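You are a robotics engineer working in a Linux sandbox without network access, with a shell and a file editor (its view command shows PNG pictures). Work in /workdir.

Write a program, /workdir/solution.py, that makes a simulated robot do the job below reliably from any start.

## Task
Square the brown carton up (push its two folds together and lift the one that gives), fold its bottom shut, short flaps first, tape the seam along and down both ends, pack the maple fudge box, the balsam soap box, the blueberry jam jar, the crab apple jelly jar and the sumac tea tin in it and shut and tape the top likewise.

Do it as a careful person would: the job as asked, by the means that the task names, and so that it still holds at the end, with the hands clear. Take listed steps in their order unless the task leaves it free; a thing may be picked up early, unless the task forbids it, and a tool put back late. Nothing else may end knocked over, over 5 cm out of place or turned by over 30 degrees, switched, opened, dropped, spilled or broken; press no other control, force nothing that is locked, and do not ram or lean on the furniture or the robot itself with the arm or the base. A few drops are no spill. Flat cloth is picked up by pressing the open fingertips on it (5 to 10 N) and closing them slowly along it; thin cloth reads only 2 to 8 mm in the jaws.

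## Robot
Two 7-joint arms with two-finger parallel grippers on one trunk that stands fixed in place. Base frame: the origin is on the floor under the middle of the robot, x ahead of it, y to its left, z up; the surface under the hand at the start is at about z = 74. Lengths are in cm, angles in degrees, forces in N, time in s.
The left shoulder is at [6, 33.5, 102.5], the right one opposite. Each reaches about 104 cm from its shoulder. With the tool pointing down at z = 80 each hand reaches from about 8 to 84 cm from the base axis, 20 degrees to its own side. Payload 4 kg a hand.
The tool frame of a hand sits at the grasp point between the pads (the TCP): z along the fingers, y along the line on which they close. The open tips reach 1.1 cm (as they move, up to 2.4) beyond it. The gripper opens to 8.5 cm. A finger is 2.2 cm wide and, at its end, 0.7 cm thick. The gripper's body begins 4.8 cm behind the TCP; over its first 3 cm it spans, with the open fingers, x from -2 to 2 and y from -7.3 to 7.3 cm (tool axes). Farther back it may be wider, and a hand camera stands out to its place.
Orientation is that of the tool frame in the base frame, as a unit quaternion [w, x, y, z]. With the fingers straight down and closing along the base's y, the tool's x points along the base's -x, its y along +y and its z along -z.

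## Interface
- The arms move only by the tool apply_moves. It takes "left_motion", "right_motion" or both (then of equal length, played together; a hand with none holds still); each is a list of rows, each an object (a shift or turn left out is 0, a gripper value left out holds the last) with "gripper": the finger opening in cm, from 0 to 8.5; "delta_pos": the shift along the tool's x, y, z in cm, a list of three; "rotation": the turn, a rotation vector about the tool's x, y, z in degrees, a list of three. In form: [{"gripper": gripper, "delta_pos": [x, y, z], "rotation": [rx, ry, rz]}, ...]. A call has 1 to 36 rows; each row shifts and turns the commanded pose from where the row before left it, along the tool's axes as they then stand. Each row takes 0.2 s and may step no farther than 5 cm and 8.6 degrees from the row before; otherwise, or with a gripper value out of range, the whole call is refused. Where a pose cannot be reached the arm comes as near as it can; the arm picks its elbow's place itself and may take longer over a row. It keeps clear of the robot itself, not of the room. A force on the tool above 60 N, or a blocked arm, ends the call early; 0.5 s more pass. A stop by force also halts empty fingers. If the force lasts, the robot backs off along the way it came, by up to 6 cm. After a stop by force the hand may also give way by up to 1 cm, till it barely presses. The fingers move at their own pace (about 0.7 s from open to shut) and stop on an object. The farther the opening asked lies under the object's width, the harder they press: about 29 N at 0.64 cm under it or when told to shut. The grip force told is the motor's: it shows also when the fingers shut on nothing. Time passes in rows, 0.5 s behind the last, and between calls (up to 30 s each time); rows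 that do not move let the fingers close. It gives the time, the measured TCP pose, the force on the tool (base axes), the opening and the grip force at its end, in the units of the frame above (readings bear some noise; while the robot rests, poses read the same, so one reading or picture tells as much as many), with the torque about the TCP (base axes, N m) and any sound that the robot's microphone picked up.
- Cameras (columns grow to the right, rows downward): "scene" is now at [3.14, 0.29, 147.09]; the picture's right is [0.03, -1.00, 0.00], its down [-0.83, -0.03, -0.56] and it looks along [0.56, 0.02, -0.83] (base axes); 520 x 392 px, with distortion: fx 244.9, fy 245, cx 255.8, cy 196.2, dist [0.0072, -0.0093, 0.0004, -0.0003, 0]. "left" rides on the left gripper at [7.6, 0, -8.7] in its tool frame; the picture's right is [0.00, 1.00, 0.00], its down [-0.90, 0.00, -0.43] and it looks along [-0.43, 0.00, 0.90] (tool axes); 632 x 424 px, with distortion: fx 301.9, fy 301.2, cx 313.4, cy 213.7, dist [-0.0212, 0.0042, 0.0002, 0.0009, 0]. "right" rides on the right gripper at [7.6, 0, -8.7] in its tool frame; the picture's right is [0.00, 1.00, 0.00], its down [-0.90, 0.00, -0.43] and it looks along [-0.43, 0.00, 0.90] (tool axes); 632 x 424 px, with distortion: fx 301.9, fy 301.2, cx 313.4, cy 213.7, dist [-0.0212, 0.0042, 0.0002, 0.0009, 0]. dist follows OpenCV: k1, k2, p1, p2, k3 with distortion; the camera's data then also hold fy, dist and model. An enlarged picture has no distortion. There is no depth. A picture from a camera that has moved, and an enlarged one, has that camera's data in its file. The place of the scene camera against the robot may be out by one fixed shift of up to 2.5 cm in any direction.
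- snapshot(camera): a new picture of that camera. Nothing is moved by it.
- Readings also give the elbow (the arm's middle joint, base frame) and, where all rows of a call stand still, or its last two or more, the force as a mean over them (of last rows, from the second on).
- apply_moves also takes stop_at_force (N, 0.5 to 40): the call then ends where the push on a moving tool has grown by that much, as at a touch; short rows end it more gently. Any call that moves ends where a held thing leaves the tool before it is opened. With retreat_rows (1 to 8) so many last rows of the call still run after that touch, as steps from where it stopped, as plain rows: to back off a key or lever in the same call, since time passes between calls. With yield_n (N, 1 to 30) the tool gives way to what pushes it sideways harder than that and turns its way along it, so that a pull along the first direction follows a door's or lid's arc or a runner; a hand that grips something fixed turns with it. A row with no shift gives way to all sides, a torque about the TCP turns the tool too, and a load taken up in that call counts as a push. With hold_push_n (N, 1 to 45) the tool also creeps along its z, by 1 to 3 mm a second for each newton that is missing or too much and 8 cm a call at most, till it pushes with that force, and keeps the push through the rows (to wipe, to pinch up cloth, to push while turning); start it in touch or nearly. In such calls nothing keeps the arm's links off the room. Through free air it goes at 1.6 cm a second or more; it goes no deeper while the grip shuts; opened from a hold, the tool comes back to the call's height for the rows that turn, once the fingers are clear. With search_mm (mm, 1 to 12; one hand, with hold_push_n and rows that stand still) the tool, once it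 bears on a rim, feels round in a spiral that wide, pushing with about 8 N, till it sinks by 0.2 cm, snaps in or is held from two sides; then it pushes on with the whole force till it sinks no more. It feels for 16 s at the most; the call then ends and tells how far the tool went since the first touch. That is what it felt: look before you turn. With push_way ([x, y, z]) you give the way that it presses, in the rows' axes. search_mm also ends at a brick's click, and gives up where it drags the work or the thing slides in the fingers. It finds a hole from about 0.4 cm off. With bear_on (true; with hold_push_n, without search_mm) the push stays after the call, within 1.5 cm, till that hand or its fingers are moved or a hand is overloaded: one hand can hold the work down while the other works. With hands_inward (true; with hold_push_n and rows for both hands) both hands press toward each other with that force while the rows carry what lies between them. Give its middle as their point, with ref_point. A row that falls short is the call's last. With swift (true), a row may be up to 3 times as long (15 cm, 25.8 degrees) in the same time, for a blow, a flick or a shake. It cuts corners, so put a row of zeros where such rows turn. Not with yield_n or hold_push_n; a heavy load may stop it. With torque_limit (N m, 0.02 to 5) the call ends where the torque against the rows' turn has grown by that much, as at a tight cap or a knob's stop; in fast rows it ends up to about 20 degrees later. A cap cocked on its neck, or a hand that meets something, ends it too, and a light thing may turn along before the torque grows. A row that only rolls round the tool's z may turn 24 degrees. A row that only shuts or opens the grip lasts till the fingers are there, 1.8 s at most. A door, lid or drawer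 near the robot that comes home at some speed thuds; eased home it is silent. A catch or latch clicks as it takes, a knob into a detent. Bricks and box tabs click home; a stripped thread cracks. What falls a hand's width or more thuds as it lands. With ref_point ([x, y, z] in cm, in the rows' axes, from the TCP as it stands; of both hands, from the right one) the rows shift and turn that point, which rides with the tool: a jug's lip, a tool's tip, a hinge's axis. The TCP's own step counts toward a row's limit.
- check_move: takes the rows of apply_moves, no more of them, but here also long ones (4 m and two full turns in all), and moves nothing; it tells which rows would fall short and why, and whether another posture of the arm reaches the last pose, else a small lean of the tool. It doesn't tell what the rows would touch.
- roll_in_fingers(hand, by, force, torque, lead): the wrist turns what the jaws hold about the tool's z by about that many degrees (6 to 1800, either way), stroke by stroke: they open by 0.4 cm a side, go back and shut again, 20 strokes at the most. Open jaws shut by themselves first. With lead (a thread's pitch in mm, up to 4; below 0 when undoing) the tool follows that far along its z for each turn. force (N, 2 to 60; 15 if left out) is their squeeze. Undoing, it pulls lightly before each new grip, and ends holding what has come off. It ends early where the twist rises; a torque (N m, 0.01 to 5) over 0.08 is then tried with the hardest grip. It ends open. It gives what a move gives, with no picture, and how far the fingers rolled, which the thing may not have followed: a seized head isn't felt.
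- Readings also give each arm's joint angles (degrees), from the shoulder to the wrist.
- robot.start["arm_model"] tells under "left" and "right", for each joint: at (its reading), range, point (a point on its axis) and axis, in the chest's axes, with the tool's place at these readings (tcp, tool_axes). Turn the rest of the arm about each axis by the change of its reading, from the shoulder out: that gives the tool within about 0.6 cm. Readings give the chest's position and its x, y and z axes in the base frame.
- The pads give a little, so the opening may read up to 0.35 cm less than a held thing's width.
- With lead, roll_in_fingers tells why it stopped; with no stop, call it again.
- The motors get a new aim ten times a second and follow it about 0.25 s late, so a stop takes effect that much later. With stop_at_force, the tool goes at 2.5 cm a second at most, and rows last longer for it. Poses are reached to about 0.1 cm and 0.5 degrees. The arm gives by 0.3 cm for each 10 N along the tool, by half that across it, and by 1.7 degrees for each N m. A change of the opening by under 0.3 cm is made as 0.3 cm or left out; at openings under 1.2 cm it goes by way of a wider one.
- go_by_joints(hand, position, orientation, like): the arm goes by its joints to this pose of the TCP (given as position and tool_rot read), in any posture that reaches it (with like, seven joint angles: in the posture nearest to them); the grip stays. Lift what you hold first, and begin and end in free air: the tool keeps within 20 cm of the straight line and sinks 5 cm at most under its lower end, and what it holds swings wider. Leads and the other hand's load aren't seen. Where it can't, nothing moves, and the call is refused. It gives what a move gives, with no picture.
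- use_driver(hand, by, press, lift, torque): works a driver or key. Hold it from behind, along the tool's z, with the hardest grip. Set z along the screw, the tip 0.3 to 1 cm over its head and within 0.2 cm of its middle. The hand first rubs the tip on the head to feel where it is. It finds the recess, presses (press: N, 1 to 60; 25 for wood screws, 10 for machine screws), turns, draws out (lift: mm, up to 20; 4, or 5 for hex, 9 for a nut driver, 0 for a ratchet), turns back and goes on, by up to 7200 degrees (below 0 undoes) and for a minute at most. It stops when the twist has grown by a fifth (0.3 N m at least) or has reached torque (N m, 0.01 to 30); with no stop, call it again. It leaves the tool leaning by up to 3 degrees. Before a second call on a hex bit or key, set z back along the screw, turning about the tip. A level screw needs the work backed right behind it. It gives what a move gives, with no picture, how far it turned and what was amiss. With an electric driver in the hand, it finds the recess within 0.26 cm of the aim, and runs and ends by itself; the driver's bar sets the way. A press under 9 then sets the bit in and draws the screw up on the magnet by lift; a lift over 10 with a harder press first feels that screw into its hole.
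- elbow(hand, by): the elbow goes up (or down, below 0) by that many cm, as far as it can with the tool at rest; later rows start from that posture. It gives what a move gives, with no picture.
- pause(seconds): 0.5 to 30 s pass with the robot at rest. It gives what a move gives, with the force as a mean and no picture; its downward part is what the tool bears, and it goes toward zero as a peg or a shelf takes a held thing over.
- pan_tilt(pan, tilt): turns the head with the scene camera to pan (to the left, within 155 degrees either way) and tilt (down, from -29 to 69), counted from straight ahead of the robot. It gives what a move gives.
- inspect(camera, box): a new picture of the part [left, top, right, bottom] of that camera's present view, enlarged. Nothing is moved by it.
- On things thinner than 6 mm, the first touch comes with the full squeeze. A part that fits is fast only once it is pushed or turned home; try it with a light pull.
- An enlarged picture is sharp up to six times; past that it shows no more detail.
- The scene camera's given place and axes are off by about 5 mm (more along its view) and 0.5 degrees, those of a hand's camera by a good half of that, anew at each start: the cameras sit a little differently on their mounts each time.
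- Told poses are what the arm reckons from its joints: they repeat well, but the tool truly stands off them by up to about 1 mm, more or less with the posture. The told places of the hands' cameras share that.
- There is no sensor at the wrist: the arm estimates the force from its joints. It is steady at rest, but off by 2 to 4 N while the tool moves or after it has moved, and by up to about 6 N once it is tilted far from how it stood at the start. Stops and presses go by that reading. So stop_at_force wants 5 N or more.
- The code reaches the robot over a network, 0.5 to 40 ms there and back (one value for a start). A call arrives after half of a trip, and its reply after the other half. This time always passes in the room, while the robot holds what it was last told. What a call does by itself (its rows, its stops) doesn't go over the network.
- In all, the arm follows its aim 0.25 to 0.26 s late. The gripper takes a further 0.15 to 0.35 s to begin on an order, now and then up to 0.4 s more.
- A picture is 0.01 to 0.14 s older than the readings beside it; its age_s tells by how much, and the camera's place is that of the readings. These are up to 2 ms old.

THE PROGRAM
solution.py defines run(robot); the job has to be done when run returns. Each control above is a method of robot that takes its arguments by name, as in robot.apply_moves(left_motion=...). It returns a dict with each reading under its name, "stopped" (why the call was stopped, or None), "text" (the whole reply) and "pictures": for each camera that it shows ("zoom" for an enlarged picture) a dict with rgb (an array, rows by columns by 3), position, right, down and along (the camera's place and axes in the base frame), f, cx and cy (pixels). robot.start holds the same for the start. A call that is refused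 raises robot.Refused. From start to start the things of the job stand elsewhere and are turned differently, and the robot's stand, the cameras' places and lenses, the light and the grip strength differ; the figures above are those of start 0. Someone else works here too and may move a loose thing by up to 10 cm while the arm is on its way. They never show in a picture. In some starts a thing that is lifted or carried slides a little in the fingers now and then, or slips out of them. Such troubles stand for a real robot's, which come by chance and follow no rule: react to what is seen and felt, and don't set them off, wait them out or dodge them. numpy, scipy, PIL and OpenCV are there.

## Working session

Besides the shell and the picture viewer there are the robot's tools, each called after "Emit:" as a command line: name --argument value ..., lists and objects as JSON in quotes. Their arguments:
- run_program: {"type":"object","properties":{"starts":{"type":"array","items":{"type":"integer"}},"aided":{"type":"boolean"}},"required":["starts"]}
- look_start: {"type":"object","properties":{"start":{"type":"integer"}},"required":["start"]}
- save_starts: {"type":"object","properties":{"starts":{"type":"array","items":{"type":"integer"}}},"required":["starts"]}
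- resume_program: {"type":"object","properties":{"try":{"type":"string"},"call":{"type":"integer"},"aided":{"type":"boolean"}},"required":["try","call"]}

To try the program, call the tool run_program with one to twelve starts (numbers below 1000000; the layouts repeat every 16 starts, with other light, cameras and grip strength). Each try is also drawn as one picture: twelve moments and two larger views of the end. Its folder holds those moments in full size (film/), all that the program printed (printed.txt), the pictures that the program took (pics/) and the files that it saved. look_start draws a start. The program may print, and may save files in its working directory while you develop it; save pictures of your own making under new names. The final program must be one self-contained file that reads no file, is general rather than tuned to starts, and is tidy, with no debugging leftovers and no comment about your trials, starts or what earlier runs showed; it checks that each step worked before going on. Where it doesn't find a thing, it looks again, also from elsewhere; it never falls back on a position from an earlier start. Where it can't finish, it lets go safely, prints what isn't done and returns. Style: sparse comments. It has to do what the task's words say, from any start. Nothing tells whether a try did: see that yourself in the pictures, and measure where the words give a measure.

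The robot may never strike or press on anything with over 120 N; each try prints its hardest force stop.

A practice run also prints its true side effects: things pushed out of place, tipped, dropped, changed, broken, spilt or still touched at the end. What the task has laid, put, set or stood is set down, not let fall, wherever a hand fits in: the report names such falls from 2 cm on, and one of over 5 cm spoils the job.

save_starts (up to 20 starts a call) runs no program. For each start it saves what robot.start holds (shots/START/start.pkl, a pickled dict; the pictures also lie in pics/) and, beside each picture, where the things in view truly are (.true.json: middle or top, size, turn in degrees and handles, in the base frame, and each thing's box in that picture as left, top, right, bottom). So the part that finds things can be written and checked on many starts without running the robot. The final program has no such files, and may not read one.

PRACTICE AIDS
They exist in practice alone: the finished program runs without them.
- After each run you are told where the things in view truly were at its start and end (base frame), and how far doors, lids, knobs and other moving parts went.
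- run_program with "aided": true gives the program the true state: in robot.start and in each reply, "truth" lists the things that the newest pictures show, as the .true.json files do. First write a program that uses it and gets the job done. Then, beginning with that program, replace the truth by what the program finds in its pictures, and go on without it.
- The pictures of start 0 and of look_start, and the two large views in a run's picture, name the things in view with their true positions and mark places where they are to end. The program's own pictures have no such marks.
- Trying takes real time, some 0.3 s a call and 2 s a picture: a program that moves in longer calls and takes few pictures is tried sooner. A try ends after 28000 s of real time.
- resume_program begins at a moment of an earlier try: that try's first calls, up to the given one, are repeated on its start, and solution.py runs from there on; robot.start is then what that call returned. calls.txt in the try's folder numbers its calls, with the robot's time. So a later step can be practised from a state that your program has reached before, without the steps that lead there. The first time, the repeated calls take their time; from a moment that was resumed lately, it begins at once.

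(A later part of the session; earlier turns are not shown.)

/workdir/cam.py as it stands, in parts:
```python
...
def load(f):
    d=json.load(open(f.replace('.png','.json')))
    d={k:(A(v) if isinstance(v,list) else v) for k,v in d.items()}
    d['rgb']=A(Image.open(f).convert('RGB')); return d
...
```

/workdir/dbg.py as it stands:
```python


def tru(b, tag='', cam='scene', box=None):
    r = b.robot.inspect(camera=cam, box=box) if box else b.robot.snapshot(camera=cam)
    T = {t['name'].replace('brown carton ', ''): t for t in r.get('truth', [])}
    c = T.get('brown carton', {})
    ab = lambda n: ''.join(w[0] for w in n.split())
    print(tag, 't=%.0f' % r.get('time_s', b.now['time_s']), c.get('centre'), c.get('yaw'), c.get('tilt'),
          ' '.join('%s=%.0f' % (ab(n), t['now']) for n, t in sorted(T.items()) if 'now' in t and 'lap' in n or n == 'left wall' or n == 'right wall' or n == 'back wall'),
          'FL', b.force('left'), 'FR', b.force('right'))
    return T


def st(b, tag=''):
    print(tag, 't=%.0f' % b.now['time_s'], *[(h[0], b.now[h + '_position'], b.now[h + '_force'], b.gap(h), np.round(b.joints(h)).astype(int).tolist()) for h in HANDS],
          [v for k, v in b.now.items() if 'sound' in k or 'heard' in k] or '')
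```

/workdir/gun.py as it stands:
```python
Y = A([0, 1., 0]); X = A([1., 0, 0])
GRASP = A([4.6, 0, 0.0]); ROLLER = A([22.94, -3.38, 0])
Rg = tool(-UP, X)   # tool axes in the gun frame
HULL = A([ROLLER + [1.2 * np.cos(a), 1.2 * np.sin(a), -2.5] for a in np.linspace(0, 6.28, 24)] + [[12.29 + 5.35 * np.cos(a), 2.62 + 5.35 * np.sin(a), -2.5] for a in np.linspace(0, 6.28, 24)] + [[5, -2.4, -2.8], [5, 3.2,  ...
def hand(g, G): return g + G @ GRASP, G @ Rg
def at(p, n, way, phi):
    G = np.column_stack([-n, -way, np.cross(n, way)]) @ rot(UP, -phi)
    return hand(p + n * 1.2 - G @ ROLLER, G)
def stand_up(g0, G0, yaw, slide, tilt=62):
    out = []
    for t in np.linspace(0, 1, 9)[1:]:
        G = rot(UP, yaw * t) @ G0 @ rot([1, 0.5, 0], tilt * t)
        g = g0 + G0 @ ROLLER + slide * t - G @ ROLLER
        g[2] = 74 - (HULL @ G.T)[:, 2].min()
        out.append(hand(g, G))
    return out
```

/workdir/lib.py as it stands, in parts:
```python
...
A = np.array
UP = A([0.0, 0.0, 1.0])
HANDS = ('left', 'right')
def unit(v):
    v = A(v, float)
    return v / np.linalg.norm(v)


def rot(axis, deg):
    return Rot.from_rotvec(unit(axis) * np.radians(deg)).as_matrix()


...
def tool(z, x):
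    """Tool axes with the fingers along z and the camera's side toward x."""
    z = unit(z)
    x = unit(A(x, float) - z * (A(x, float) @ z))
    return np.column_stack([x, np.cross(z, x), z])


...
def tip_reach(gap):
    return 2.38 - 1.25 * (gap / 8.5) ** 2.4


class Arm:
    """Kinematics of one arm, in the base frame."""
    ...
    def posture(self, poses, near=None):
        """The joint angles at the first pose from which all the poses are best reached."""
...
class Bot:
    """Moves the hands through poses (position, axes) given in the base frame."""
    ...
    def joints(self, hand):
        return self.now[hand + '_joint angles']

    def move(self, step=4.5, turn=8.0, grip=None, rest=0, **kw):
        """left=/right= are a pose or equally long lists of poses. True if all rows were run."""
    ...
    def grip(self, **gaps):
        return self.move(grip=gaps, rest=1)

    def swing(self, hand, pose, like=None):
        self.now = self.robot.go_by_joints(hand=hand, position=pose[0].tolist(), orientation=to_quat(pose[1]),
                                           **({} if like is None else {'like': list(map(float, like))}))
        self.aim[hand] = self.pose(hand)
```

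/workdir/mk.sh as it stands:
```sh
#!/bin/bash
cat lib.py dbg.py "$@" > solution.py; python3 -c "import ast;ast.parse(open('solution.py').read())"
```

```bash
cd /workdir && cat > reach1.py <<'EOF'
import pickle,sys
exec(open('lib.py').read()); exec(open('gun.py').read())
S=pickle.load(open('shots/7/start.pkl','rb'))
arms={h:Arm(S,h) for h in HANDS}
def gunpose(p,n,way,phi,alpha):
    G = np.column_stack([-n, -way, np.cross(n, way)]) @ rot(UP, -phi)
    g=p+n*1.2-G@ROLLER
    a=np.radians(alpha)
    return g+G@GRASP, G@tool([np.sin(a),0,-np.cos(a)],X)
def path(c,psi,zt,alpha):
    w=rot(UP,psi)@-X; c=A([*c,zt])
    P=[(c-w*12.2-UP*6,-w,UP,-60),(c-w*12.2,-w,UP,-70),(c-w*12.2,UP,w,-10),(c,UP,w,-20),(c+w*12.2,UP,w,-45),(c+w*12.2,w,-UP,25),(c+w*12.2-UP*6,w,-UP,10),(c+w*12.2-UP*6,w,-UP,55)]
    return [gunpose(*p,alpha) for p in P]
for alpha in (0,30):
  for psi in (20,0,-20,-45,-70,-90):
    out=[]
    for c in ((42,0),(42,-12),(42,-24),(50,0),(50,-12),(50,-24)):
        out.append('%5.1f/%-5.1f'%tuple(arms['right'].posture(path(c,psi,zt,alpha))[0] for zt in (93,84.5)))
    print(alpha,psi,*out,flush=True)
EOF
time python3 reach1.py
```

```text
0 20   inf/inf     2.8/2.4     2.6/3.9     inf/inf     inf/inf     inf/inf  
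0 0   inf/inf     inf/inf     inf/3.8     inf/inf     inf/inf     3.1/7.1  
0 -20   inf/inf     inf/inf     inf/inf     inf/inf     inf/inf     inf/inf  
0 -45   inf/inf     inf/inf     inf/inf     5.7/inf     inf/inf     inf/inf  
0 -70   inf/inf     inf/inf     inf/inf     4.3/inf     inf/inf     inf/inf  
0 -90   inf/inf     inf/inf     inf/inf     inf/inf     inf/inf     inf/inf  
30 20   inf/inf     inf/inf     inf/inf     inf/inf     inf/inf     inf/inf  
30 0   inf/inf     inf/inf     inf/inf     inf/inf     inf/inf     inf/inf  
30 -20   inf/inf     inf/inf     inf/inf     5.3/inf     inf/inf     inf/inf  
30 -45   2.5/4.3     3.6/inf     inf/inf     2.8/4.3     3.7/6.8     inf/inf  
30 -70   4.8/6.1     3.9/inf     5.2/inf     3.9/5.4     3.1/5.1     2.9/4.7  
30 -90   inf/inf     inf/inf     4.3/inf     inf/inf     5.5/inf     3.0/5.4  
real	0m34.209s
user	0m34.205s
sys	0m0.087s
```

```bash
cd /workdir && cat > reach2.py <<'EOF'
exec(open('reach1.py').read().split('for alpha')[0])
for alpha in map(float,sys.argv[1:]):
  for psi in (90,45,20,0,-20,-45,-70,-90,-135,180):
    out=[]
    for c in ((42,0),(42,-12),(42,-24),(50,0),(50,-12),(50,-24)):
        out.append('%5.1f/%-5.1f'%tuple(arms['right'].posture(path(c,psi,zt,alpha))[0] for zt in (93,84.5)))
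    print(alpha,psi,*out,flush=True)
EOF
(python3 reach2.py 45 60 > /tmp/a.txt & python3 reach2.py 90 15 > /tmp/b.txt; wait); cat /tmp/a.txt /tmp/b.txt; python3 - <<'EOF'
import pickle
S=pickle.load(open('/workdir/shots/7/start.pkl','rb'))
print(S['arm_model']['right'])
EOF
```

```text
45.0 90   inf/inf     inf/inf     inf/inf     inf/inf     inf/inf     inf/inf  
45.0 45   inf/inf     inf/inf     inf/inf     inf/inf     inf/inf     inf/inf  
45.0 20   inf/inf     inf/inf     inf/inf     inf/inf     inf/inf     inf/inf  
45.0 0   inf/inf     inf/inf     inf/inf     inf/inf     inf/inf     inf/inf  
45.0 -20   4.3/3.4     inf/inf     inf/inf     2.6/3.3     inf/inf     inf/inf  
45.0 -45   4.4/3.4     5.4/3.3     6.3/inf     6.7/3.5     6.3/3.3     5.5/inf  
45.0 -70   inf/inf     4.7/6.3     3.5/5.3     inf/inf     4.6/4.9     3.9/4.0  
45.0 -90   inf/inf     inf/inf     7.0/7.6     inf/inf     inf/inf     4.9/5.2  
45.0 -135   inf/inf     inf/inf     inf/inf     inf/inf     inf/inf     inf/inf  
45.0 180   inf/inf     inf/inf     inf/inf     inf/inf     inf/inf     inf/inf  
60.0 90   inf/inf     inf/inf     inf/inf     inf/inf     inf/inf     inf/inf  
60.0 45   inf/inf     inf/inf     inf/inf     inf/inf     inf/inf     inf/inf  
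60.0 20   inf/inf     inf/inf     inf/inf     inf/inf     inf/inf     inf/inf  
60.0 0   inf/inf     inf/inf     inf/inf     inf/inf     inf/inf     inf/inf  
60.0 -20   6.7/10.8    5.4/9.0     inf/inf     inf/inf     inf/inf     inf/inf  
60.0 -45   7.6/8.3     6.5/8.2     6.5/8.3     7.1/5.9     7.3/10.8    5.6/6.8  
60.0 -70   inf/inf     7.3/7.9     4.5/5.0     inf/inf     inf/inf    10.4/13.2 
60.0 -90   inf/inf     inf/inf     8.2/8.7     inf/inf     inf/inf     8.6/inf  
60.0 -135   inf/inf     inf/inf     inf/inf     inf/inf     inf/inf     inf/inf  
60.0 180   inf/inf     inf/inf     inf/inf     inf/inf     inf/inf     inf/inf  
90.0 90   inf/inf     inf/inf     3.7/2.4     inf/inf     inf/inf     inf/4.3  
90.0 45   inf/inf     inf/inf     inf/inf     inf/inf     inf/inf     inf/inf  
90.0 20   inf/inf     inf/inf     inf/inf     inf/inf     inf/inf     inf/inf  
90.0 0   inf/inf     inf/inf     inf/inf     inf/inf     inf/inf     inf/inf  
90.0 -20   inf/inf     inf/inf     inf/inf     inf/inf     inf/inf     inf/inf  
90.0 -45   inf/inf     inf/inf     inf/7.9     inf/inf     inf/inf     inf/inf  
90.0 -70   inf/inf     inf/inf     inf/inf     inf/inf     inf/inf     inf/inf  
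90.0 -90   inf/inf     inf/inf     inf/inf     inf/inf     inf/inf     inf/inf  
90.0 -135   inf/inf     inf/inf     inf/inf     inf/inf     inf/inf     inf/inf  
90.0 180   inf/inf     inf/inf     inf/inf     inf/inf     inf/inf     inf/inf  
15.0 90   inf/inf     inf/inf     inf/inf     inf/inf     inf/inf     inf/inf  
15.0 45   inf/inf     inf/inf     inf/inf     inf/inf     inf/inf     inf/inf  
15.0 20   inf/inf     inf/inf     inf/inf     inf/inf     inf/inf     inf/inf  
15.0 0   inf/inf     inf/inf     inf/inf     inf/inf     inf/inf     inf/inf  
15.0 -20   inf/inf     inf/inf     inf/inf     inf/inf     inf/inf     inf/inf  
15.0 -45   4.9/inf     inf/inf     inf/inf     4.4/5.2     inf/inf     inf/inf  
15.0 -70   inf/inf     inf/inf     inf/inf     4.2/4.8     7.2/inf     inf/inf  
15.0 -90   inf/inf     inf/inf     inf/inf     inf/inf     inf/inf     inf/inf  
15.0 -135   inf/inf     inf/inf     inf/inf     inf/inf     inf/inf     inf/inf  
15.0 180   inf/inf     inf/inf     inf/inf     inf/inf     inf/inf     inf/inf  
{'at': [-5.24, 31.56, -41.96, 78.72, 21.06, 77.51, 143.07], 'range': [[-175.0, 175.0], [-126.0, 126.0], [-175.0, 175.0], [2.0, 145.0], [-175.0, 175.0], [-117.0, 117.0], [-175.0, 175.0]], 'point': [[6.0, -33.0, -12.84], [5.95, -33.54, 0.0], [16.86, -35.18, 17.93], [27.5, -35.68, 36.08], [43.46, -22.94, 31.82], [51.72, -16.71, 29.54], [51.73, -16.7, 12.8]], 'axis': [[0.0, 0.0, 1.0], [0.0914, 0.9958, 0.0], [-0.5212, 0.0478, -0.8521], [-0.4994, 0.7925, 0.3499], [-0.7806, -0.5868, 0.2149], [-0.6011, 0.7992, -0.0011], [-0.0017, 0.0001, 1.0]], 'slides': [False, False, False, False, False, False, False], 'tcp': [51.76, -16.7, -1.41], 'tool_axes': [[-1.0, -0.0004, -0.0017], [-0.0004, 1.0, -0.0001], [0.0017, -0.0001, -1.0]]}
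```

```bash
cd /workdir && sed -n '/^def run/,$p' runs/010_start7/solution.py; cat runs/010_start7/printed.txt;  sed -n '/^def run/,$p' runs/009_start7/solution.py; cat runs/009_start7/printed.txt
```

```text
def run(robot):
    b = Bot(robot)
    arms = {h: Arm(robot.start, h) for h in HANDS}
    c = A([42, -9.5, 74.])
    Y = A([0, 1., 0]); X = A([1., 0, 0])
    p, R = b.aim['right']
    b.move(right=(p - UP * 0.5, R), step=0.3, rest=2)
    tru(b, 'press')
    p, R = b.aim['left']
    b.move(left=[(p + Y * 2, R), (p + Y * 4 + UP * 15, R)], step=1.5, grip={'left': 0})
    T = tru(b, 'left away')
    print(T['back bottom flap'], T['left bottom flap'])
    hinge = A(T['back bottom flap']['pivot']) + Y * 3
    def pose(a, r=5.5, off=0.4):
        a = np.radians(a)
        along = -X * np.cos(a) - UP * np.sin(a); n = UP * np.cos(a) - X * np.sin(a)
        lean = np.radians(np.clip(np.degrees(a) - 50, 0, 75))
        z = -UP * np.cos(lean) + X * np.sin(lean)
        R = tool(z, Y)
        rel = abs(R[:, 1] @ n) * 0.7
        return hinge + along * r + n * (off + rel) - z * 2.38, R
    path = [pose(-30)] + [pose(a) for a in range(0, 130, 20)]
    cost, q = arms['left'].posture([(path[0][0] + UP * 5, path[0][1])] + path)
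    print(cost, q)
    b.swing('left', (path[0][0] + UP * 5, path[0][1]), q)
    for top in (30, 60, 90, 110, 130):
        b.move(left=[pose(a) for a in range(0, top + 1, 10)], step=2, rest=3)
        tru(b, top)
        b.move(left=[pose(a) for a in range(top, -21, -10)], step=2)
        tru(b, 'released')
    robot.pause(seconds=20)
    tru(b, 'later')
press t=42 [41.9, -9.7, 74.8] -90.0 3 bbf=0 btf=0 bw=85 fbf=0 lbf=0 ltf=0 lw=95 rbf=-0 rtf=-0 rw=95 FL [0.1 0.8 3.2] FR [ 0.3 -1.3 10.8]
left away t=46 [41.9, -9.7, 74.2] -90.0 0 bbf=0 btf=0 bw=88 fbf=0 lbf=0 ltf=0 lw=92 rbf=-0 rtf=-0 rw=92 FL [ 0.7  0.9 -0.5] FR [-0.2 -1.5 11.4]
{'name': 'brown carton back bottom flap', 'centre': [32.6, -9.1, 91.5], 'handles': [[29.1, -13.0, 91.5]], 'moves': 'turns', 'axis': [0.0, -1.0, 0.0], 'pivot': [36.9, -9.1, 91.5], 'now': 0.1, 'shut_open': [90.0, 0.0]} {'name': 'brown carton left bottom flap', 'centre': [33.0, 2.8, 82.9], 'handles': [[29.5, 2.9, 85.6]], 'moves': 'turns', 'axis': [0.0, 0.03, 1.0], 'pivot': [37.3, 2.8, 82.9], 'now': 0.0, 'shut_open': [90.0, 0.0]}
2.4411805719380486 [  20.28908535   37.64487483  -65.54626401   79.55920401 -146.01121574
  -83.96234539    5.5193044 ]
30 t=58 [42.0, -9.7, 74.2] -90.0 0 bbf=21 btf=0 bw=88 fbf=0 lbf=0 ltf=0 lw=92 rbf=-0 rtf=-0 rw=92 FL [-0.2  1.7  7.8] FR [ 0.1 -2.9 10.7]
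released t=59 [42.0, -9.7, 74.2] -90.0 0 bbf=8 btf=0 bw=88 fbf=0 lbf=0 ltf=0 lw=92 rbf=-0 rtf=-0 rw=92 FL [ 0.1  0.4 -1. ] FR [ 0.1 -1.8 11.1]
60 t=62 [42.0, -9.7, 74.2] -90.0 0 bbf=51 btf=0 bw=88 fbf=0 lbf=0 ltf=0 lw=92 rbf=-0 rtf=-0 rw=92 FL [-3.5  0.5  6.1] FR [ 0.6 -2.  11. ]
released t=65 [42.0, -9.7, 74.2] -90.0 0 bbf=24 btf=0 bw=88 fbf=0 lbf=0 ltf=0 lw=92 rbf=-0 rtf=-0 rw=92 FL [0.1 0.  0.4] FR [ 0.5 -1.2 11.3]
!! stopped in row 17 (right hand): the held thing left the tool; the commanded pose is now the measured one []
90 t=69 [44.0, -9.1, 74.2] -94.0 0 bbf=60 btf=0 bw=91 fbf=0 lbf=0 ltf=0 lw=89 rbf=-0 rtf=-0 rw=89 FL [-3.1  0.   4.6] FR [ 3.  -0.5  0.6]
released t=73 [44.6, -7.4, 74.2] -95.0 0 bbf=34 btf=0 bw=96 fbf=0 lbf=0 ltf=0 lw=84 rbf=-1 rtf=0 rw=84 FL [ 0.7  0.1 -1. ] FR [ 2.3  0.3 -1.1]
110 t=78 [48.6, -7.1, 74.2] -98.0 0 bbf=46 btf=0 bw=99 fbf=0 lbf=0 ltf=0 lw=81 rbf=-6 rtf=0 rw=81 FL [-1.4 -0.7  4.1] FR [ 2.   1.  -1.4]
released t=82 [48.6, -7.1, 74.2] -98.0 0 bbf=35 btf=0 bw=99 fbf=0 lbf=0 ltf=0 lw=81 rbf=-3 rtf=0 rw=81 FL [-0.1 -0.4 -0.2] FR [ 1.6  1.2 -0.4]
130 t=88 [52.0, -7.3, 74.2] -100.0 0 bbf=37 btf=0 bw=100 fbf=0 lbf=0 ltf=0 lw=80 rbf=-5 rtf=0 rw=80 FL [-1.3 -0.7  2.1] FR [ 1.6  1.3 -1. ]
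released t=93 [51.9, -7.3, 74.2] -100.0 0 bbf=37 btf=0 bw=100 fbf=0 lbf=0 lw=80 rbf=-5 rtf=0 rw=80 FL [-0.2  0.1 -1. ] FR [ 1.4  1.2 -0.9]
later t=93 [51.9, -7.3, 74.2] -100.0 0 bbf=36 btf=0 bw=100 fbf=0 lbf=0 lw=80 rbf=-5 rtf=0 rw=80 FL [-0.2  0.1 -1. ] FR [ 1.4  1.2 -0.9]
def run(robot):
    import os
    print(list(robot.start.keys()), os.getcwd(), os.listdir('.'))
    b = Bot(robot)
    c = A([42, -9.5, 74.])
    Y = A([0, 1., 0]); X = A([1., 0, 0])
    g = 5.0
    tr = tip_reach(g)
    def edge(p, out, beta):
        R = tool(-UP * np.cos(np.radians(beta)) - out * np.sin(np.radians(beta)), out)
        return p - R[:, 2] * tr + R[:, 0] * 1.1, R
    def arc(a, r=15):
        a = np.radians(a)
        return c + Y * -12 + r * (-Y * np.cos(a) + UP * np.sin(a)) + UP * 0.38 + 0.35 * (-Y * np.sin(a) - UP * np.cos(a))
    def L(x): return edge(c + Y * 12.4 + UP * (2.2 * np.sin(np.radians(x)) + 0.3), Y, x)
    b.move(right=edge(arc(90), -Y, 20), step=1)
    c = c - Y * 12
    b.move(right=edge(arc(90), -Y, 20), left=L(35), step=2)
    tru(b, 'slid')
    b.move(left=L(70))
    tru(b, 'tilt')
    for top in (110, 125, 140):
        b.move(right=[edge(arc(a), -Y, 20) for a in np.linspace(90, top, 6)[1:]], step=1, rest=3)
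        tru(b, top)
        b.move(right=[edge(arc(a), -Y, 20) for a in np.linspace(top, 30, 12)[1:]], step=2)
        tru(b, 'released')
        b.move(right=[edge(arc(a), -Y, 20) for a in np.linspace(30, 90, 8)[1:]], step=2)
['stopped', 'text', 'time_s', 'left_position', 'left_tool_rot', 'left_force', 'left_torque', 'left_finger_gap', 'left_grip_force', 'left_joint angles', 'left_elbow', 'right_position', 'right_tool_rot', 'right_force', 'right_torque', 'right_finger_gap', 'right_grip_force', 'right_joint angles', 'right_elbow', 'chest position', 'chest axes', 'head pan, tilt', 'taken', 'truth', 'pictures', 'arm_model'] /workdir/runs/009_start7 ['.link', 'solution.py', 'printed.txt', 'pics']
slid t=45 [42.3, -19.4, 74.9] -89.0 3 bbf=0 btf=0 bw=97 fbf=0 ftf=0 lbf=0 ltf=0 lw=83 rbf=-0 FL [ 0.2 26.9  2.6] FR [ 3.8 -6.8 31.6]
!! stopped in row 4 (left hand): the held thing left the tool; the commanded pose is now the measured one []
tilt t=46 [42.3, -19.7, 75.5] -89.0 6 bbf=0 btf=0 bw=93 fbf=0 ftf=0 lbf=0 ltf=0 lw=87 rbf=-0 FL [1.2 3.7 3.7] FR [ 0.6 -1.5  6.6]
110 t=49 [42.3, -19.7, 75.5] -89.0 6 bbf=0 btf=0 bw=74 fbf=0 ftf=0 lbf=0 ltf=0 lw=106 rbf=-0 FL [2.1 4.2 0.1] FR [-1.3  1.4 24.3]
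!! stopped in row 7 (right hand): the held thing left the tool; the commanded pose is now the measured one []
released t=51 [42.3, -19.8, 75.5] -89.0 6 bbf=0 btf=0 bw=114 fbf=0 ftf=0 lbf=0 ltf=0 lw=66 rbf=-0 FL [1.3 3.4 1.4] FR [1.7 0.9 0. ]
!! stopped in row 10 (right hand): the held thing left the tool; the commanded pose is now the measured one []
125 t=58 [42.2, -18.4, 76.0] -90.0 9 bbf=0 btf=0 bw=60 fbf=0 ftf=0 lbf=0 ltf=0 lw=120 rbf=-0 rtf=-0 FL [ 1.   3.1 -0.3] FR [ 1.9 -2.3  1.4]
released t=62 [42.1, -18.4, 76.0] -90.0 9 bbf=0 bw=136 fbf=0 ftf=0 lbf=0 ltf=0 lw=44 rbf=-0 FL [1.3 2.5 0.8] FR [ 1.3  0.  -2.1]
140 t=70 [42.1, -18.4, 76.0] -90.0 9 bbf=0 btf=0 bw=153 fbf=0 ftf=0 lbf=0 ltf=0 lw=27 rbf=-0 FL [1.3 2.2 0.5] FR [1.6 0.  1.3]
released t=75 [42.1, -18.4, 76.0] -90.0 9 bbf=0 bw=152 fbf=0 ftf=0 lbf=0 ltf=0 lw=28 rbf=-0 FL [0.8 1.8 0.5] FR [0.6 3.3 1.7]
```

View /workdir/runs/010_start7/film.png

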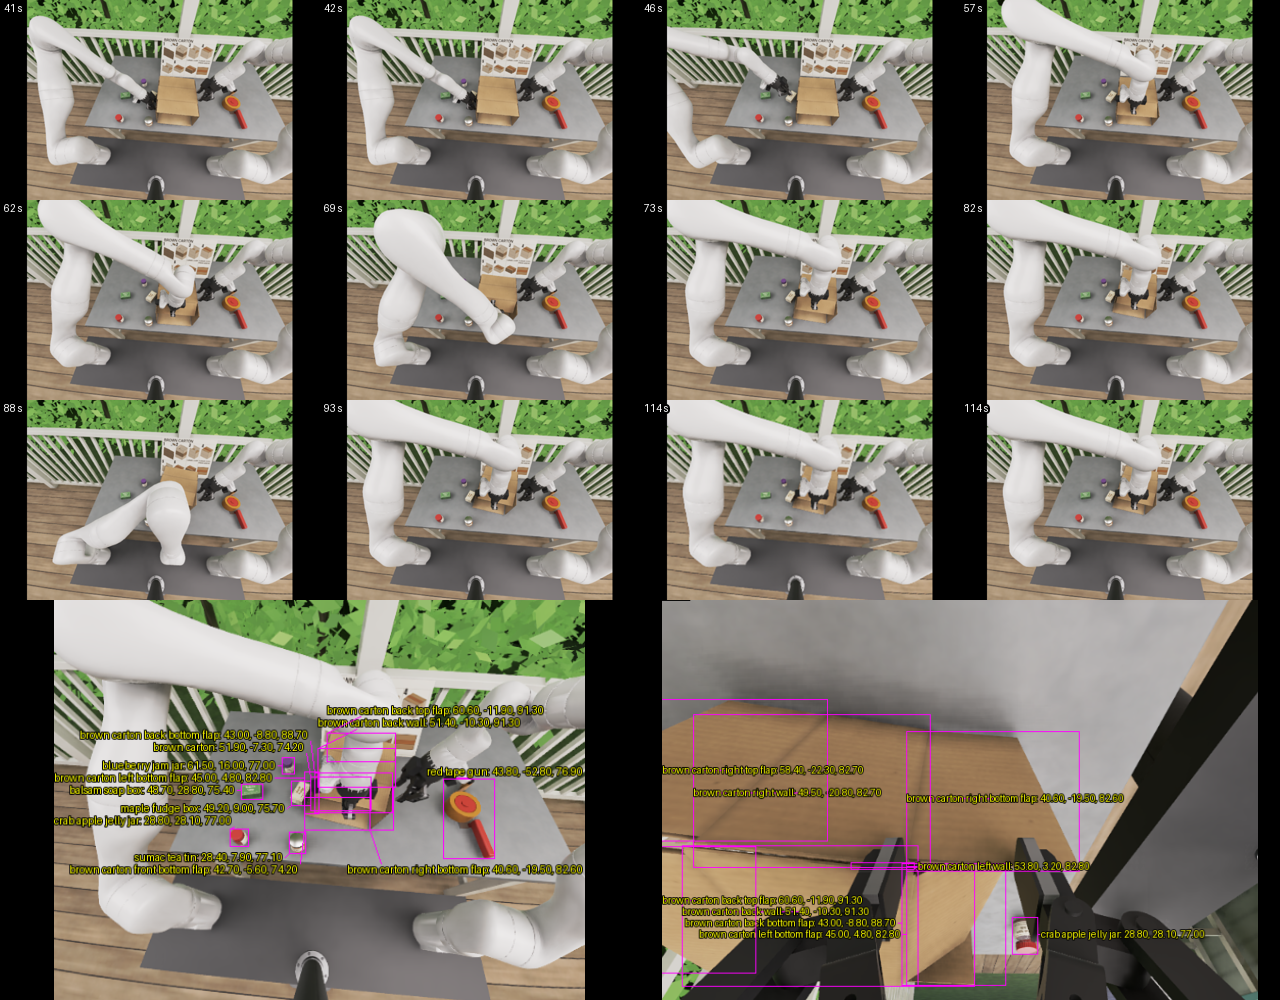

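```bash
cd /workdir && cat > e.py <<'EOF'
X, Y = A([1., 0, 0]), A([0, 1., 0])
def sind(a): return np.sin(np.radians(a))
def cosd(a): return np.cos(np.radians(a))

def run(robot):
    b = Bot(robot)
    arms = {h: Arm(robot.start, h) for h in HANDS}
    T = {t['name']: t for t in robot.start['truth']}
    c = A(T['brown carton']['centre']); c[2] = 74
    g = 5.0
    tr = tip_reach(g)
    def edge(p, out, beta):
        R = tool(-UP * cosd(beta) - out * sind(beta), out)
        return p - R[:, 2] * tr + R[:, 0] * 1.1, R
    pl = c + Y * 12.0 + UP * 0.42
    pr = c - Y * 29.0 + UP * 0.97
    for h, (p, R) in (('right', edge(pr - Y, -Y, 20)), ('left', edge(pl + Y * 0.5, Y, 9))):
        cost, q = arms[h].posture([(p + UP * 15, R), (p, R)])
        b.swing(h, (p + UP * 15, R), q)
    b.move(left=edge(pl + Y * .5 + UP * 2, Y, 9), right=edge(pr - Y + UP * 2, -Y, 20), grip={'left': g, 'right': g})
    b.move(left=edge(pl + Y * .5, Y, 9), right=edge(pr - Y, -Y, 20), step=1)
    b.move(left=edge(pl - Y * .3, Y, 9), right=edge(pr + Y * .3, -Y, 20), step=0.4)
    b.move(left=edge(pl - Y * .3, Y, 9), right=edge(pr + Y * .3 + UP * 1.5, -Y, 20), step=0.4)
    for k in range(1, 8):
        ok = b.move(left=edge(pl - Y * (.3 + .3 * k), Y, 9), right=edge(pr + Y * (.3 + .3 * k) + UP * 1.5, -Y, 20), step=0.4)
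        T = tru(b, k)
        if T['left wall']['now'] > 5 or not ok: break
    def shift(a): return -Y * 13 * (1 - cosd(a))
    def arc(a):
        return c + shift(a) + Y * -12 + 17 * (-Y * cosd(a) + UP * sind(a)) + UP * 0.38 + Y * 0.2 * cosd(a)
    def foot(a):
        be = np.interp(a, [50, 90], [9, 20])
        return edge(pl + shift(a) + UP * (2.2 * sind(be) - 0.3) + Y * np.interp(a, [50, 90], [0, 0.25]), Y, be)
    for a0, a1 in ((8, 20), (20, 50), (50, 90)):
        S = np.linspace(a0, a1, 6)[1:]
        b.move(right=[edge(arc(a), -Y, 20) for a in S], left=[foot(a) for a in S], step=1)
        tru(b, a1)
    c = c + shift(90)
    p, R = b.aim['right']
    b.move(right=(p - UP * 0.5, R), step=0.3, rest=2)
    b.move(right=b.aim['right'], rest=4, hold_push_n=14, bear_on=True)
    tru(b, 'press')
    p, R = b.aim['left']
    b.move(left=[(p + Y * 2, R), (p + Y * 4 + UP * 10, R)], step=1.5)
    T = tru(b, 'left away')
    hinge = c - X * 4.7 + Y * 12 + UP * 6
    def pose(a, r=6.3):
        d = -X * cosd(a) - Y * sind(a); n = Y * cosd(a) - X * sind(a)
        w = np.interp(a, [0, 120], [15, 60])
        h = X * sind(w) - Y * cosd(w)
        R = tool(h * cosd(22) - UP * sind(22), np.cross(h, UP))
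        return hinge + d * r + n * (0.33 + 1.1 * abs(R[:, 0] @ n) + 0.7 * abs(R[:, 1] @ n)) - R[:, 2] * 2.38, R
    path = [pose(a) for a in range(-20, 130, 20)]
    path.insert(0, (path[0][0] + UP * 8 + Y * 2, path[0][1]))
    cost, q = arms['left'].posture(path, b.joints('left'))
    print(cost, q, b.joints('left'))
    b.grip(left=0)
    b.swing('left', path[0], q)
    b.move(left=path[1])
    for top in (30, 60, 90, 110, 130):
        b.move(left=[pose(a) for a in range(0, top + 1, 10)], step=2, rest=3)
        tru(b, top)
        b.move(left=[pose(a) for a in range(top, -21, -10)], step=2)
        tru(b, 'released')
    p, R = b.aim['right']
    b.move(right=(p + UP * 3 - Y * 2, R), step=0.5, rest=5)
    tru(b, 'free')
    robot.pause(seconds=20)
    tru(b, 'later')
EOF
./mk.sh e.py
```

```text
(no output)
```

Emit:
run_program --starts '[7]' --aided true

```text
start 7: the program crashed; ended at 47 s after 23 calls; force stops 0; side effects: gift carton right is still touched; gift carton back is still touched; picture: runs/018_start7/film.png
truly, at the start (base frame, cm): brown carton middle [42.0, -9.5, 74.2], turned -90.0 degrees; maple fudge box middle [49.1, 7.8, 75.7], turned -24.0 degrees; brown carton inside top [37.5, -9.5, 82.8], turned -90.0 degrees; balsam soap box middle [48.7, 28.8, 75.4], turned -76.0 degrees; blueberry jam jar middle [61.5, 16.0, 77.0], turned -51.0 degrees; crab apple jelly jar middle [28.8, 28.1, 77.0], turned 13.0 degrees; sumac tea tin middle [28.4, 7.9, 77.1], turned -94.0 degrees; brown carton back top flap middle [51.4, -26.5, 75.2], turned to 0.0 degrees (shut 90.0, open 0.0); brown carton front top flap middle [51.4, -9.5, 74.2], turned to 0.0 degrees (shut 90.0, open 0.0); brown carton left top flap middle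 [51.0, -6.0, 74.9], turned to 0.0 degrees (shut 90.0, open 0.0); brown carton back wall middle [42.0, -26.5, 75.2], turned to 178.0 degrees (shut 90.0, open 0.0); brown carton left wall middle [42.0, -6.0, 74.9], turned to 2.0 degrees (shut 90.0, open 0.0); brown carton back bottom flap middle [32.6, -26.5, 75.2], turned to 0.0 degrees (shut 90.0, open 0.0); brown carton front bottom flap middle [32.6, -9.5, 74.2], turned to 0.0 degrees (shut 90.0, open 0.0); brown carton left bottom flap middle [33.0, -6.0, 74.9], turned to 0.0 degrees (shut 90.0, open 0.0); carton leaflet middle [82.9, -18.0, 87.3], turned -90.0 degrees
truly, at the end (base frame, cm): brown carton middle [42.1, -23.0, 74.2], turned -90.0 degrees; maple fudge box middle [49.1, 7.8, 75.7], turned -24.0 degrees; balsam soap box middle [48.7, 28.8, 75.4], turned -76.0 degrees; blueberry jam jar middle [61.5, 16.0, 77.0], turned -51.0 degrees; crab apple jelly jar middle [28.8, 28.1, 77.0], turned 13.0 degrees; sumac tea tin middle [28.4, 7.9, 77.1], turned -94.0 degrees; brown carton left wall middle [42.1, -10.5, 82.9], turned to 92.4 degrees (shut 90.0, open 0.0); brown carton right wall middle [42.0, -34.9, 82.9], turned to 92.4 degrees (shut 90.0, open 0.0); brown carton left bottom flap middle [33.1, -10.5, 82.9], turned to 0.0 degrees (shut 90.0, open 0.0); brown carton left top flap middle [51.1, -10.5, 82.9], turned to 0.0 degrees (shut 90.0, open 0.0); brown carton right top flap middle [51.0, -34.9, 82.8], turned to -0.0 degrees (shut 90.0, open 0.0); brown carton right bottom flap middle [33.1, -34.9, 82.8], turned to -0.0 degrees (shut 90.0, open 0.0); brown carton back wall middle [42.1, -22.3, 91.5], turned to 87.6 degrees (shut 90.0, open 0.0); brown carton back top flap middle [51.4, -22.3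, 91.5], turned to 0.0 degrees (shut 90.0, open 0.0); brown carton back bottom flap middle [32.7, -22.3, 91.5], turned to 0.0 degrees (shut 90.0, open 0.0); red tape gun middle [43.8, -52.8, 76.9], turned 5.0 degrees
truly, parts that move: brown carton back top flap turns from 90 (shut) to 0 (open) degrees: 0 at the start, 0 to 0 on the way, 0 at the end; brown carton front top flap turns from 90 (shut) to 0 (open) degrees: 0 at the start, 0 to 0.1 on the way, 0.1 at the end; brown carton left top flap turns from 90 (shut) to 0 (open) degrees: 0 at the start, 0 to 0 on the way, 0 at the end; brown carton back wall turns from 90 (shut) to 0 (open) degrees: 178 at the start, 86.7 to 178 on the way, 87.6 at the end; brown carton left wall turns from 90 (shut) to 0 (open) degrees: 2 at the start, 2 to 93.3 on the way, 92.4 at the end; brown carton back bottom flap turns from 90 (shut) to 0 (open) degrees: 0 at the start, 0 to 0 on the way, 0 at the end; brown carton front bottom flap turns from 90 (shut) to 0 (open) degrees: 0 at the start, 0 to 0 on the way, 0 at the end; brown carton left bottom flap turns from 90 (shut) to 0 (open) degrees: 0 at the start, 0 to 0 on the way, 0 at the end
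1 t=32 [42.0, -9.5, 74.6] -90.0 2 bbf=0 btf=0 bw=178 fbf=0 ftf=0 lbf=0 ltf=0 lw=2 FL [ 1.1 11.1  3.7] FR [-0.1 -9.6 -1.9]
2 t=33 [42.0, -9.5, 74.2] -90.0 0 bbf=0 btf=0 bw=172 fbf=0 ftf=0 lbf=0 ltf=0 lw=8 FL [ 0.4 15.5  5.7] FR [  0.1 -13.3  -0.8]
20 t=34 [42.0, -9.8, 75.2] -90.0 5 bbf=0 btf=0 bw=172 fbf=0 ftf=0 lbf=0 ltf=0 lw=8 FL [0.4 9.2 1.6] FR [-0.7 -5.6 -0.6]
50 t=37 [41.9, -14.1, 74.2] -90.0 0 bbf=0 btf=0 bw=130 fbf=0 ftf=0 lbf=0 ltf=0 lw=50 rbf=-0 FL [-0.9  3.8 -0.3] FR [ 0.1 -2.3 -1.2]
90 t=40 [42.0, -23.0, 74.5] -90.0 2 bbf=0 btf=0 bw=87 fbf=0 ftf=0 lbf=0 ltf=0 lw=93 rbf=-0 FL [ 0.8  5.3 -0.9] FR [-0.2 -5.   0. ]
press t=42 [42.1, -23.1, 74.5] -90.0 2 bbf=0 btf=0 bw=87 fbf=0 ftf=0 lbf=0 ltf=0 lw=93 rbf=-0 FL [ 0.6  5.4 -0.4] FR [-1.7 -4.6 13.4]
left away t=45 [42.1, -23.1, 74.2] -90.0 0 bbf=0 btf=0 bw=88 fbf=0 ftf=0 lbf=0 ltf=0 lw=92 rbf=-0 FL [ 1.2  0.6 -0.4] FR [-1.3 -1.  13.7]
inf None [12.1, 39.0, -37.8, 101.6, 14.3, 32.9, -142.0]
Traceback (most recent call last):
  File "solution.py", line 254, in run
    b.swing('left', path[0], q)
    ~~~~~~~^^^^^^^^^^^^^^^^^^^^
  File "solution.py", line 178, in swing
    self.now = self.robot.go_by_joints(hand=hand, position=pose[0].tolist(), orientation=to_quat(pose[1]),
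               ~~~~~~~~~~~~~~~~~~~~~~~^^^^^^^^^^^^^^^^^^^^^^^^^^^^^^^^^^^^^^^^^^^^^^^^^^^^^^^^^^^^^^^^^^^^
Refused: it found no way there; nothing moved
```

```bash
cd /workdir && cat > srs.py <<'EOF'
import pickle,sys
exec(open('lib.py').read()); exec(open('gun.py').read())
S=pickle.load(open('shots/7/start.pkl','rb'))
arms={h:Arm(S,h) for h in HANDS}
def sind(a): return np.sin(np.radians(a))
def cosd(a): return np.cos(np.radians(a))
def srs(h,pose,sw=np.arange(-120,121,10)):
    """wrist distance; J6 and elbow for swivels (0 = up, + = outward)"""
    s=1 if h=='left' else -1
    Sh=A([6,33.5*s,102.5]); z=pose[1][:,2]; W=pose[0]-31*z
    d=np.linalg.norm(W-Sh); e=(W-Sh)/d
    a=(42.1**2-31.45**2+d*d)/(2*d); r2=42.1**2-a*a
    if r2<0: return d,None,None
    up=unit(UP-e*e[2]); out=np.cross(up,e)*s
    E=Sh+e*a+np.sqrt(r2)*(np.outer(cosd(sw),up)+np.outer(sind(sw),out))
    f=(W-E)/31.45
    return d,np.degrees(np.arccos(f@z)),E
def show(h,pose,tag=''):
    sw=A([-60,-30,0,30,60,90])
    d,j,E=srs(h,pose,sw)
    print(tag,'W',(pose[0]-31*pose[1][:,2]).round(),'d=%.0f'%d,'J6',None if j is None else j.round().astype(int),'Ez',None if j is None else E[:,2].round().astype(int))
EOF
cat > t.py <<'EOF'
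exec(open('srs.py').read())
c=A([42,-23,74.])
hinge = c - X * 4.7 + Y * 12 + UP * 6
for pitch in (22,35,45):
  for a,w in ((0,15),(0,40),(120,60)):
    h = X * sind(w) - Y * cosd(w)
    R = tool(h * cosd(pitch) - UP * sind(pitch), np.cross(h, UP))
    d = -X * cosd(a) - Y * sind(a)
    show('left',(hinge+d*6.3-R[:,2]*3,R),(pitch,a,w))
print('opposed')
for c in ((40,0,90),(48,0,90),(48,-10,90),(48,-20,90)):
  for h,s in (('left',1),('right',-1)):
    show(h,(A(c)+Y*s*14,tool(-Y*s,X)),(c,h))
EOF
python3 t.py
```

```text
(22, 0, 15) W [23. 19. 93.] d=24 J6 [124 111  95  80  69  66] Ez [105 116 119 116 105  91]
(22, 0, 40) W [11. 13. 93.] d=23 J6 [ 79  88 100 112 121 125] Ez [104 115 118 115 104  90]
(22, 120, 60) W [13. -1. 93.] d=36 J6 [ 33  49  69  91 109 121] Ez [109 120 124 120 109  95]
(35, 0, 15) W [ 24.  16. 100.] d=25 J6 [101  82  66  56  58  70] Ez [115 126 130 126 115  99]
(35, 0, 40) W [ 13.  10. 100.] d=24 J6 [ 66  62  68  81  98 115] Ez [115 126 130 126 115  99]
(35, 120, 60) W [ 16.  -3. 100.] d=38 J6 [ 26  28  48  71  93 112] Ez [115 126 130 126 115 100]
(45, 0, 15) W [ 25.  12. 104.] d=28 J6 [84 61 42 36 49 71] Ez [120 131 135 131 120 104]
(45, 0, 40) W [ 16.   7. 104.] d=28 J6 [ 55  41  42  59  81 104] Ez [120 131 135 131 120 104]
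(45, 120, 60) W [ 20.  -4. 104.] d=40 J6 [ 28  12  31  57  82 105] Ez [118 129 133 129 118 104]
opposed
((40, 0, 90), 'left') W [40. 45. 90.] d=38 J6 [145 117  89  63  41  34] Ez [107 118 121 118 107  93]
((40, 0, 90), 'right') W [ 40. -45.  90.] d=38 J6 [145 117  89  63  41  34] Ez [107 118 121 118 107  93]
((48, 0, 90), 'left') W [48. 45. 90.] d=45 J6 [146 119  93  68  48  41] Ez [107 117 121 117 107  94]
((48, 0, 90), 'right') W [ 48. -45.  90.] d=45 J6 [146 119  93  68  48  41] Ez [107 117 121 117 107  94]
((48, -10, 90), 'left') W [48. 35. 90.] d=44 J6 [143 117  90  63  39  26] Ez [107 117 121 117 107  94]
((48, -10, 90), 'right') W [ 48. -55.  90.] d=49 J6 [147 122  97  76  61  58] Ez [107 117 120 117 107  94]
((48, -20, 90), 'left') W [48. 25. 90.] d=45 J6 [135 114  88  61  35  15] Ez [107 117 121 117 107  94]
((48, -20, 90), 'right') W [ 48. -65.  90.] d=54 J6 [148 126 105  88  77  75] Ez [106 115 118 115 106  95]
```

```bash
cd /workdir && cat runs/018_start7/calls.txt | tail -5; cat > e.py <<'EOF'
X, Y = A([1., 0, 0]), A([0, 1., 0])
def sind(a): return np.sin(np.radians(a))
def cosd(a): return np.cos(np.radians(a))

def run(robot):
    b = Bot(robot)
    arms = {h: Arm(robot.start, h) for h in HANDS}
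    c = A([42.1, -23.1, 74])
    hinge = c - X * 4.7 + Y * 12 + UP * 5.2
    def pose(a, r=6.3):
        d = -X * cosd(a) - Y * sind(a); n = Y * cosd(a) - X * sind(a)
        w = np.interp(a, [0, 120], [25, 60]); pitch = np.interp(a, [0, 30, 90], [50, 45, 26])
        h = X * sind(w) - Y * cosd(w)
        R = tool(h * cosd(pitch) - UP * sind(pitch), np.cross(h, UP))
        return hinge + d * r + n * (0.33 + 1.1 * abs(R[:, 0] @ n) + 0.7 * abs(R[:, 1] @ n)) - R[:, 2] * 2.38, R
    path = [pose(a) for a in range(-10, 131, 20)]
    path.insert(0, (path[0][0] + UP * 8 + Y * 2, path[0][1]))
    cost, q = arms['left'].posture(path, b.joints('left'))
    print(cost, q, b.joints('left'))
    b.grip(left=0)
    b.swing('left', path[0], q)
    b.move(left=path[1])
    for top in (30, 60, 90, 110, 130):
        b.move(left=[pose(a) for a in range(0, top + 1, 10)], step=2, rest=3)
        tru(b, top)
        b.move(left=[pose(a) for a in range(top, -11, -10)], step=2)
        tru(b, 'released')
    p, R = b.aim['right']
    b.move(right=(p + UP * 3 - Y * 2, R), step=0.5, rest=5)
    tru(b, 'free')
    robot.pause(seconds=20)
    tru(b, 'later')
EOF
./mk.sh e.py
```

```text
18 42.5 s apply_moves
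19 42.5 s snapshot
20 44.8 s apply_moves
21 44.8 s snapshot
22 46.6 s apply_moves
```

Emit:
resume_program --try "runs/018_start7" --call 21 --aided true

```text
start 7: the program ran to its end; ended at 111 s after 27 calls; force stops 0; side effects: gift carton right bottom is still touched; gift carton left bottom is still touched; picture: runs/019_start7/film.png
truly, at the start (base frame, cm): brown carton middle [42.0, -9.5, 74.2], turned -90.0 degrees; maple fudge box middle [49.1, 7.8, 75.7], turned -24.0 degrees; brown carton inside top [37.5, -9.5, 82.8], turned -90.0 degrees; balsam soap box middle [48.7, 28.8, 75.4], turned -76.0 degrees; blueberry jam jar middle [61.5, 16.0, 77.0], turned -51.0 degrees; crab apple jelly jar middle [28.8, 28.1, 77.0], turned 13.0 degrees; sumac tea tin middle [28.4, 7.9, 77.1], turned -94.0 degrees; brown carton back top flap middle [51.4, -26.5, 75.2], turned to 0.0 degrees (shut 90.0, open 0.0); brown carton front top flap middle [51.4, -9.5, 74.2], turned to 0.0 degrees (shut 90.0, open 0.0); brown carton left top flap middle [51.0, -6.0, 74.9], turned to 0.0 degrees (shut 90.0, open 0.0); brown carton back wall middle [42.0, -26.5, 75.2], turned to 178.0 degrees (shut 90.0, open 0.0); brown carton left wall middle [42.0, -6.0, 74.9], turned to 2.0 degrees (shut 90.0, open 0.0); brown carton back bottom flap middle [32.6, -26.5, 75.2], turned to 0.0 degrees (shut 90.0, open 0.0); brown carton front bottom flap middle [32.6, -9.5, 74.2], turned to 0.0 degrees (shut 90.0, open 0.0); brown carton left bottom flap middle [33.0, -6.0, 74.9], turned to 0.0 degrees (shut 90.0, open 0.0); carton leaflet middle [82.9, -18.0, 87.3], turned -90.0 degrees
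truly, at the end (base frame, cm): brown carton middle [41.3, -27.6, 75.4], turned -72.0 degrees; maple fudge box middle [49.1, 7.8, 75.7], turned -24.0 degrees; balsam soap box middle [48.7, 28.8, 75.4], turned -76.0 degrees; blueberry jam jar middle [61.5, 16.0, 77.0], turned -51.0 degrees; brown carton left bottom flap middle [28.8, -16.8, 83.2], turned to 10.1 degrees (shut 90.0, open 0.0); brown carton left wall middle [37.0, -13.4, 82.7], turned to 103.8 degrees (shut 90.0, open 0.0); brown carton right wall middle [44.5, -36.5, 84.7], turned to 103.8 degrees (shut 90.0, open 0.0); brown carton right bottom flap middle [35.9, -39.1, 84.9], turned to 1.8 degrees (shut 90.0, open 0.0); brown carton left top flap middle [45.6, -10.7, 82.4], turned to -0.0 degrees (shut 90.0, open 0.0); brown carton right top flap middle [53.1, -33.8, 84.3], turned to -0.0 degrees (shut 90.0, open 0.0); brown carton back wall middle [40.2, -22.3, 91.9], turned to 76.2 degrees (shut 90.0, open 0.0); brown carton back bottom flap middle [31.3, -25.1, 92.3], turned to -1.3 degrees (shut 90.0, open 0.0); brown carton front bottom flap middle [32.4, -30.5, 75.8], turned to 0.7 degrees (shut 90.0, open 0.0); brown carton back top flap middle [49.2, -19.4, 91.6], turned to 0.0 degrees (shut 90.0, open 0.0); brown carton front top flap middle [50.2, -24.8, 75.2], turned to 1.0 degrees (shut 90.0, open 0.0); red tape gun middle [43.8, -52.8, 76.9], turned 5.0 degrees
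truly, parts that move: brown carton back top flap turns from 90 (shut) to 0 (open) degrees: 0 at the start, 0 to 0 on the way, 0 at the end; brown carton front top flap turns from 90 (shut) to 0 (open) degrees: 0 at the start, 0 to 1 on the way, 1 at the end; brown carton left top flap turns from 90 (shut) to 0 (open) degrees: 0 at the start, 0 to 0 on the way, -0 at the end; brown carton back wall turns from 90 (shut) to 0 (open) degrees: 178 at the start, 66.2 to 178 on the way, 76.2 at the end; brown carton left wall turns from 90 (shut) to 0 (open) degrees: 2 at the start, 2 to 113.8 on the way, 103.8 at the end; brown carton back bottom flap turns from 90 (shut) to 0 (open) degrees: 0 at the start, -7.5 to 0 on the way, -1.3 at the end; brown carton front bottom flap turns from 90 (shut) to 0 (open) degrees: 0 at the start, 0 to 8.7 on the way, 0.7 at the end; brown carton left bottom flap turns from 90 (shut) to 0 (open) degrees: 0 at the start, 0 to 23.5 on the way, 10.1 at the end
2.5212281777436254 [ 13.99831648  28.90123544 -48.18890774 137.22383738 -34.09605031
 -21.60602139 140.91704508] [12.1, 39.0, -37.8, 101.5, 14.3, 32.9, -142.0]
30 t=60 [41.5, -24.7, 74.8] -74.0 2 bbf=-0 btf=0 bw=79 fbf=1 ftf=0 lbf=11 ltf=0 lw=101 rbf=-0 FL [-3.7  6.2 -1.6] FR [ 3.  -4.  -0.2]
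released t=62 [39.5, -19.9, 74.2] -79.0 0 bbf=-0 btf=0 bw=95 fbf=1 ftf=0 lbf=1 ltf=0 lw=85 rbf=-0 FL [0.2 1.6 0.7] FR [ 1.4 -1.  -0.6]
60 t=65 [43.8, -27.1, 76.0] -70.0 7 bbf=-2 btf=0 bw=73 fbf=2 ftf=0 lbf=13 ltf=0 lw=107 rbf=-0 FL [-6.4 12.8 -0.9] FR [  9.9 -11.    0.5]
released t=67 [39.6, -21.6, 74.2] -76.0 0 bbf=-1 btf=0 bw=87 fbf=1 ftf=1 lbf=1 ltf=0 lw=93 rbf=-0 FL [ 1.2  0.6 -0.6] FR [ 2.9 -0.7 -0.3]
90 t=70 [46.7, -28.5, 77.2] -69.0 14 bbf=-4 btf=0 bw=66 fbf=7 lbf=14 ltf=0 lw=114 rbf=-1 rtf=-0 FL [-13.7  19.3  -1.3] FR [ 14.7 -17.6   2.4]
!! stopped in row 8 (right hand): the held thing left the tool; the commanded pose is now the measured one []
released t=72 [41.0, -24.7, 74.4] -70.0 1 bbf=-1 btf=0 bw=78 fbf=1 ftf=1 lbf=4 ltf=0 lw=102 rbf=0 FL [-2.4  3.6  0.1] FR [ 5.4 -4.4  1.2]
110 t=76 [47.9, -29.0, 77.1] -70.0 14 bbf=-6 btf=0 bw=68 fbf=9 lbf=18 ltf=0 lw=112 rbf=-1 rtf=-0 FL [-16.6  25.   -2.5] FR [ 16.4 -21.8   5.1]
!! stopped in row 9 (right hand): the held thing left the tool; the commanded pose is now the measured one []
released t=79 [41.7, -25.5, 74.6] -67.0 2 bbf=-1 btf=0 bw=76 fbf=1 ftf=1 lbf=9 ltf=0 lw=104 rbf=2 FL [-2.4  3.6  1. ] FR [ 2.7 -3.6  0. ]
130 t=84 [49.2, -28.9, 77.3] -74.0 15 bbf=-8 btf=0 bw=68 fbf=9 lbf=24 ltf=-0 lw=112 rbf=-1 rtf=-0 FL [-15.   27.3  -0.9] FR [ 15.9 -29.1   4.3]
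!! stopped in row 10 (right hand): the held thing left the tool; the commanded pose is now the measured one []
released t=87 [42.6, -26.5, 74.7] -66.0 2 bbf=-2 btf=0 bw=71 fbf=1 ftf=1 lbf=13 ltf=-0 lw=109 rbf=3 FL [-1.4  3.2 -0.5] FR [ 1.1 -6.8 -0.3]
free t=90 [41.3, -27.6, 75.4] -72.0 5 bbf=-1 btf=0 bw=76 fbf=1 ftf=1 lbf=10 ltf=-0 lw=104 rbf=2 FL [0.4 2.1 0.4] FR [ 2.8  0.  -0.5]
later t=90 [41.3, -27.6, 75.4] -72.0 5 bbf=-1 btf=0 bw=76 fbf=1 ftf=1 lbf=10 ltf=-0 lw=104 rbf=2 FL [0.4 2.1 0.4] FR [ 2.8  0.  -0.5]
```

```bash
cd /workdir && cat runs/019_start7/calls.txt | tail -32
```

```text
17 40.9 s apply_moves
18 42.5 s apply_moves
19 42.5 s snapshot
20 44.8 s apply_moves
21 44.8 s snapshot
22 46.5 s apply_moves
23 52.5 s go_by_joints
24 57.7 s apply_moves
25 60.0 s apply_moves
26 60.0 s snapshot
27 61.7 s apply_moves
28 61.7 s snapshot
29 64.8 s apply_moves
30 64.9 s snapshot
31 67.0 s apply_moves
32 67.0 s snapshot
33 70.2 s apply_moves
34 70.2 s snapshot
35 72.5 s apply_moves
36 72.6 s snapshot
37 76.3 s apply_moves
38 76.3 s snapshot
39 79.1 s apply_moves
40 79.1 s snapshot
41 83.9 s apply_moves
42 83.9 s snapshot
43 86.8 s apply_moves
44 86.8 s snapshot
45 90.0 s apply_moves
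46 90.0 s snapshot
47 110.5 s pause
48 110.5 s snapshot
```

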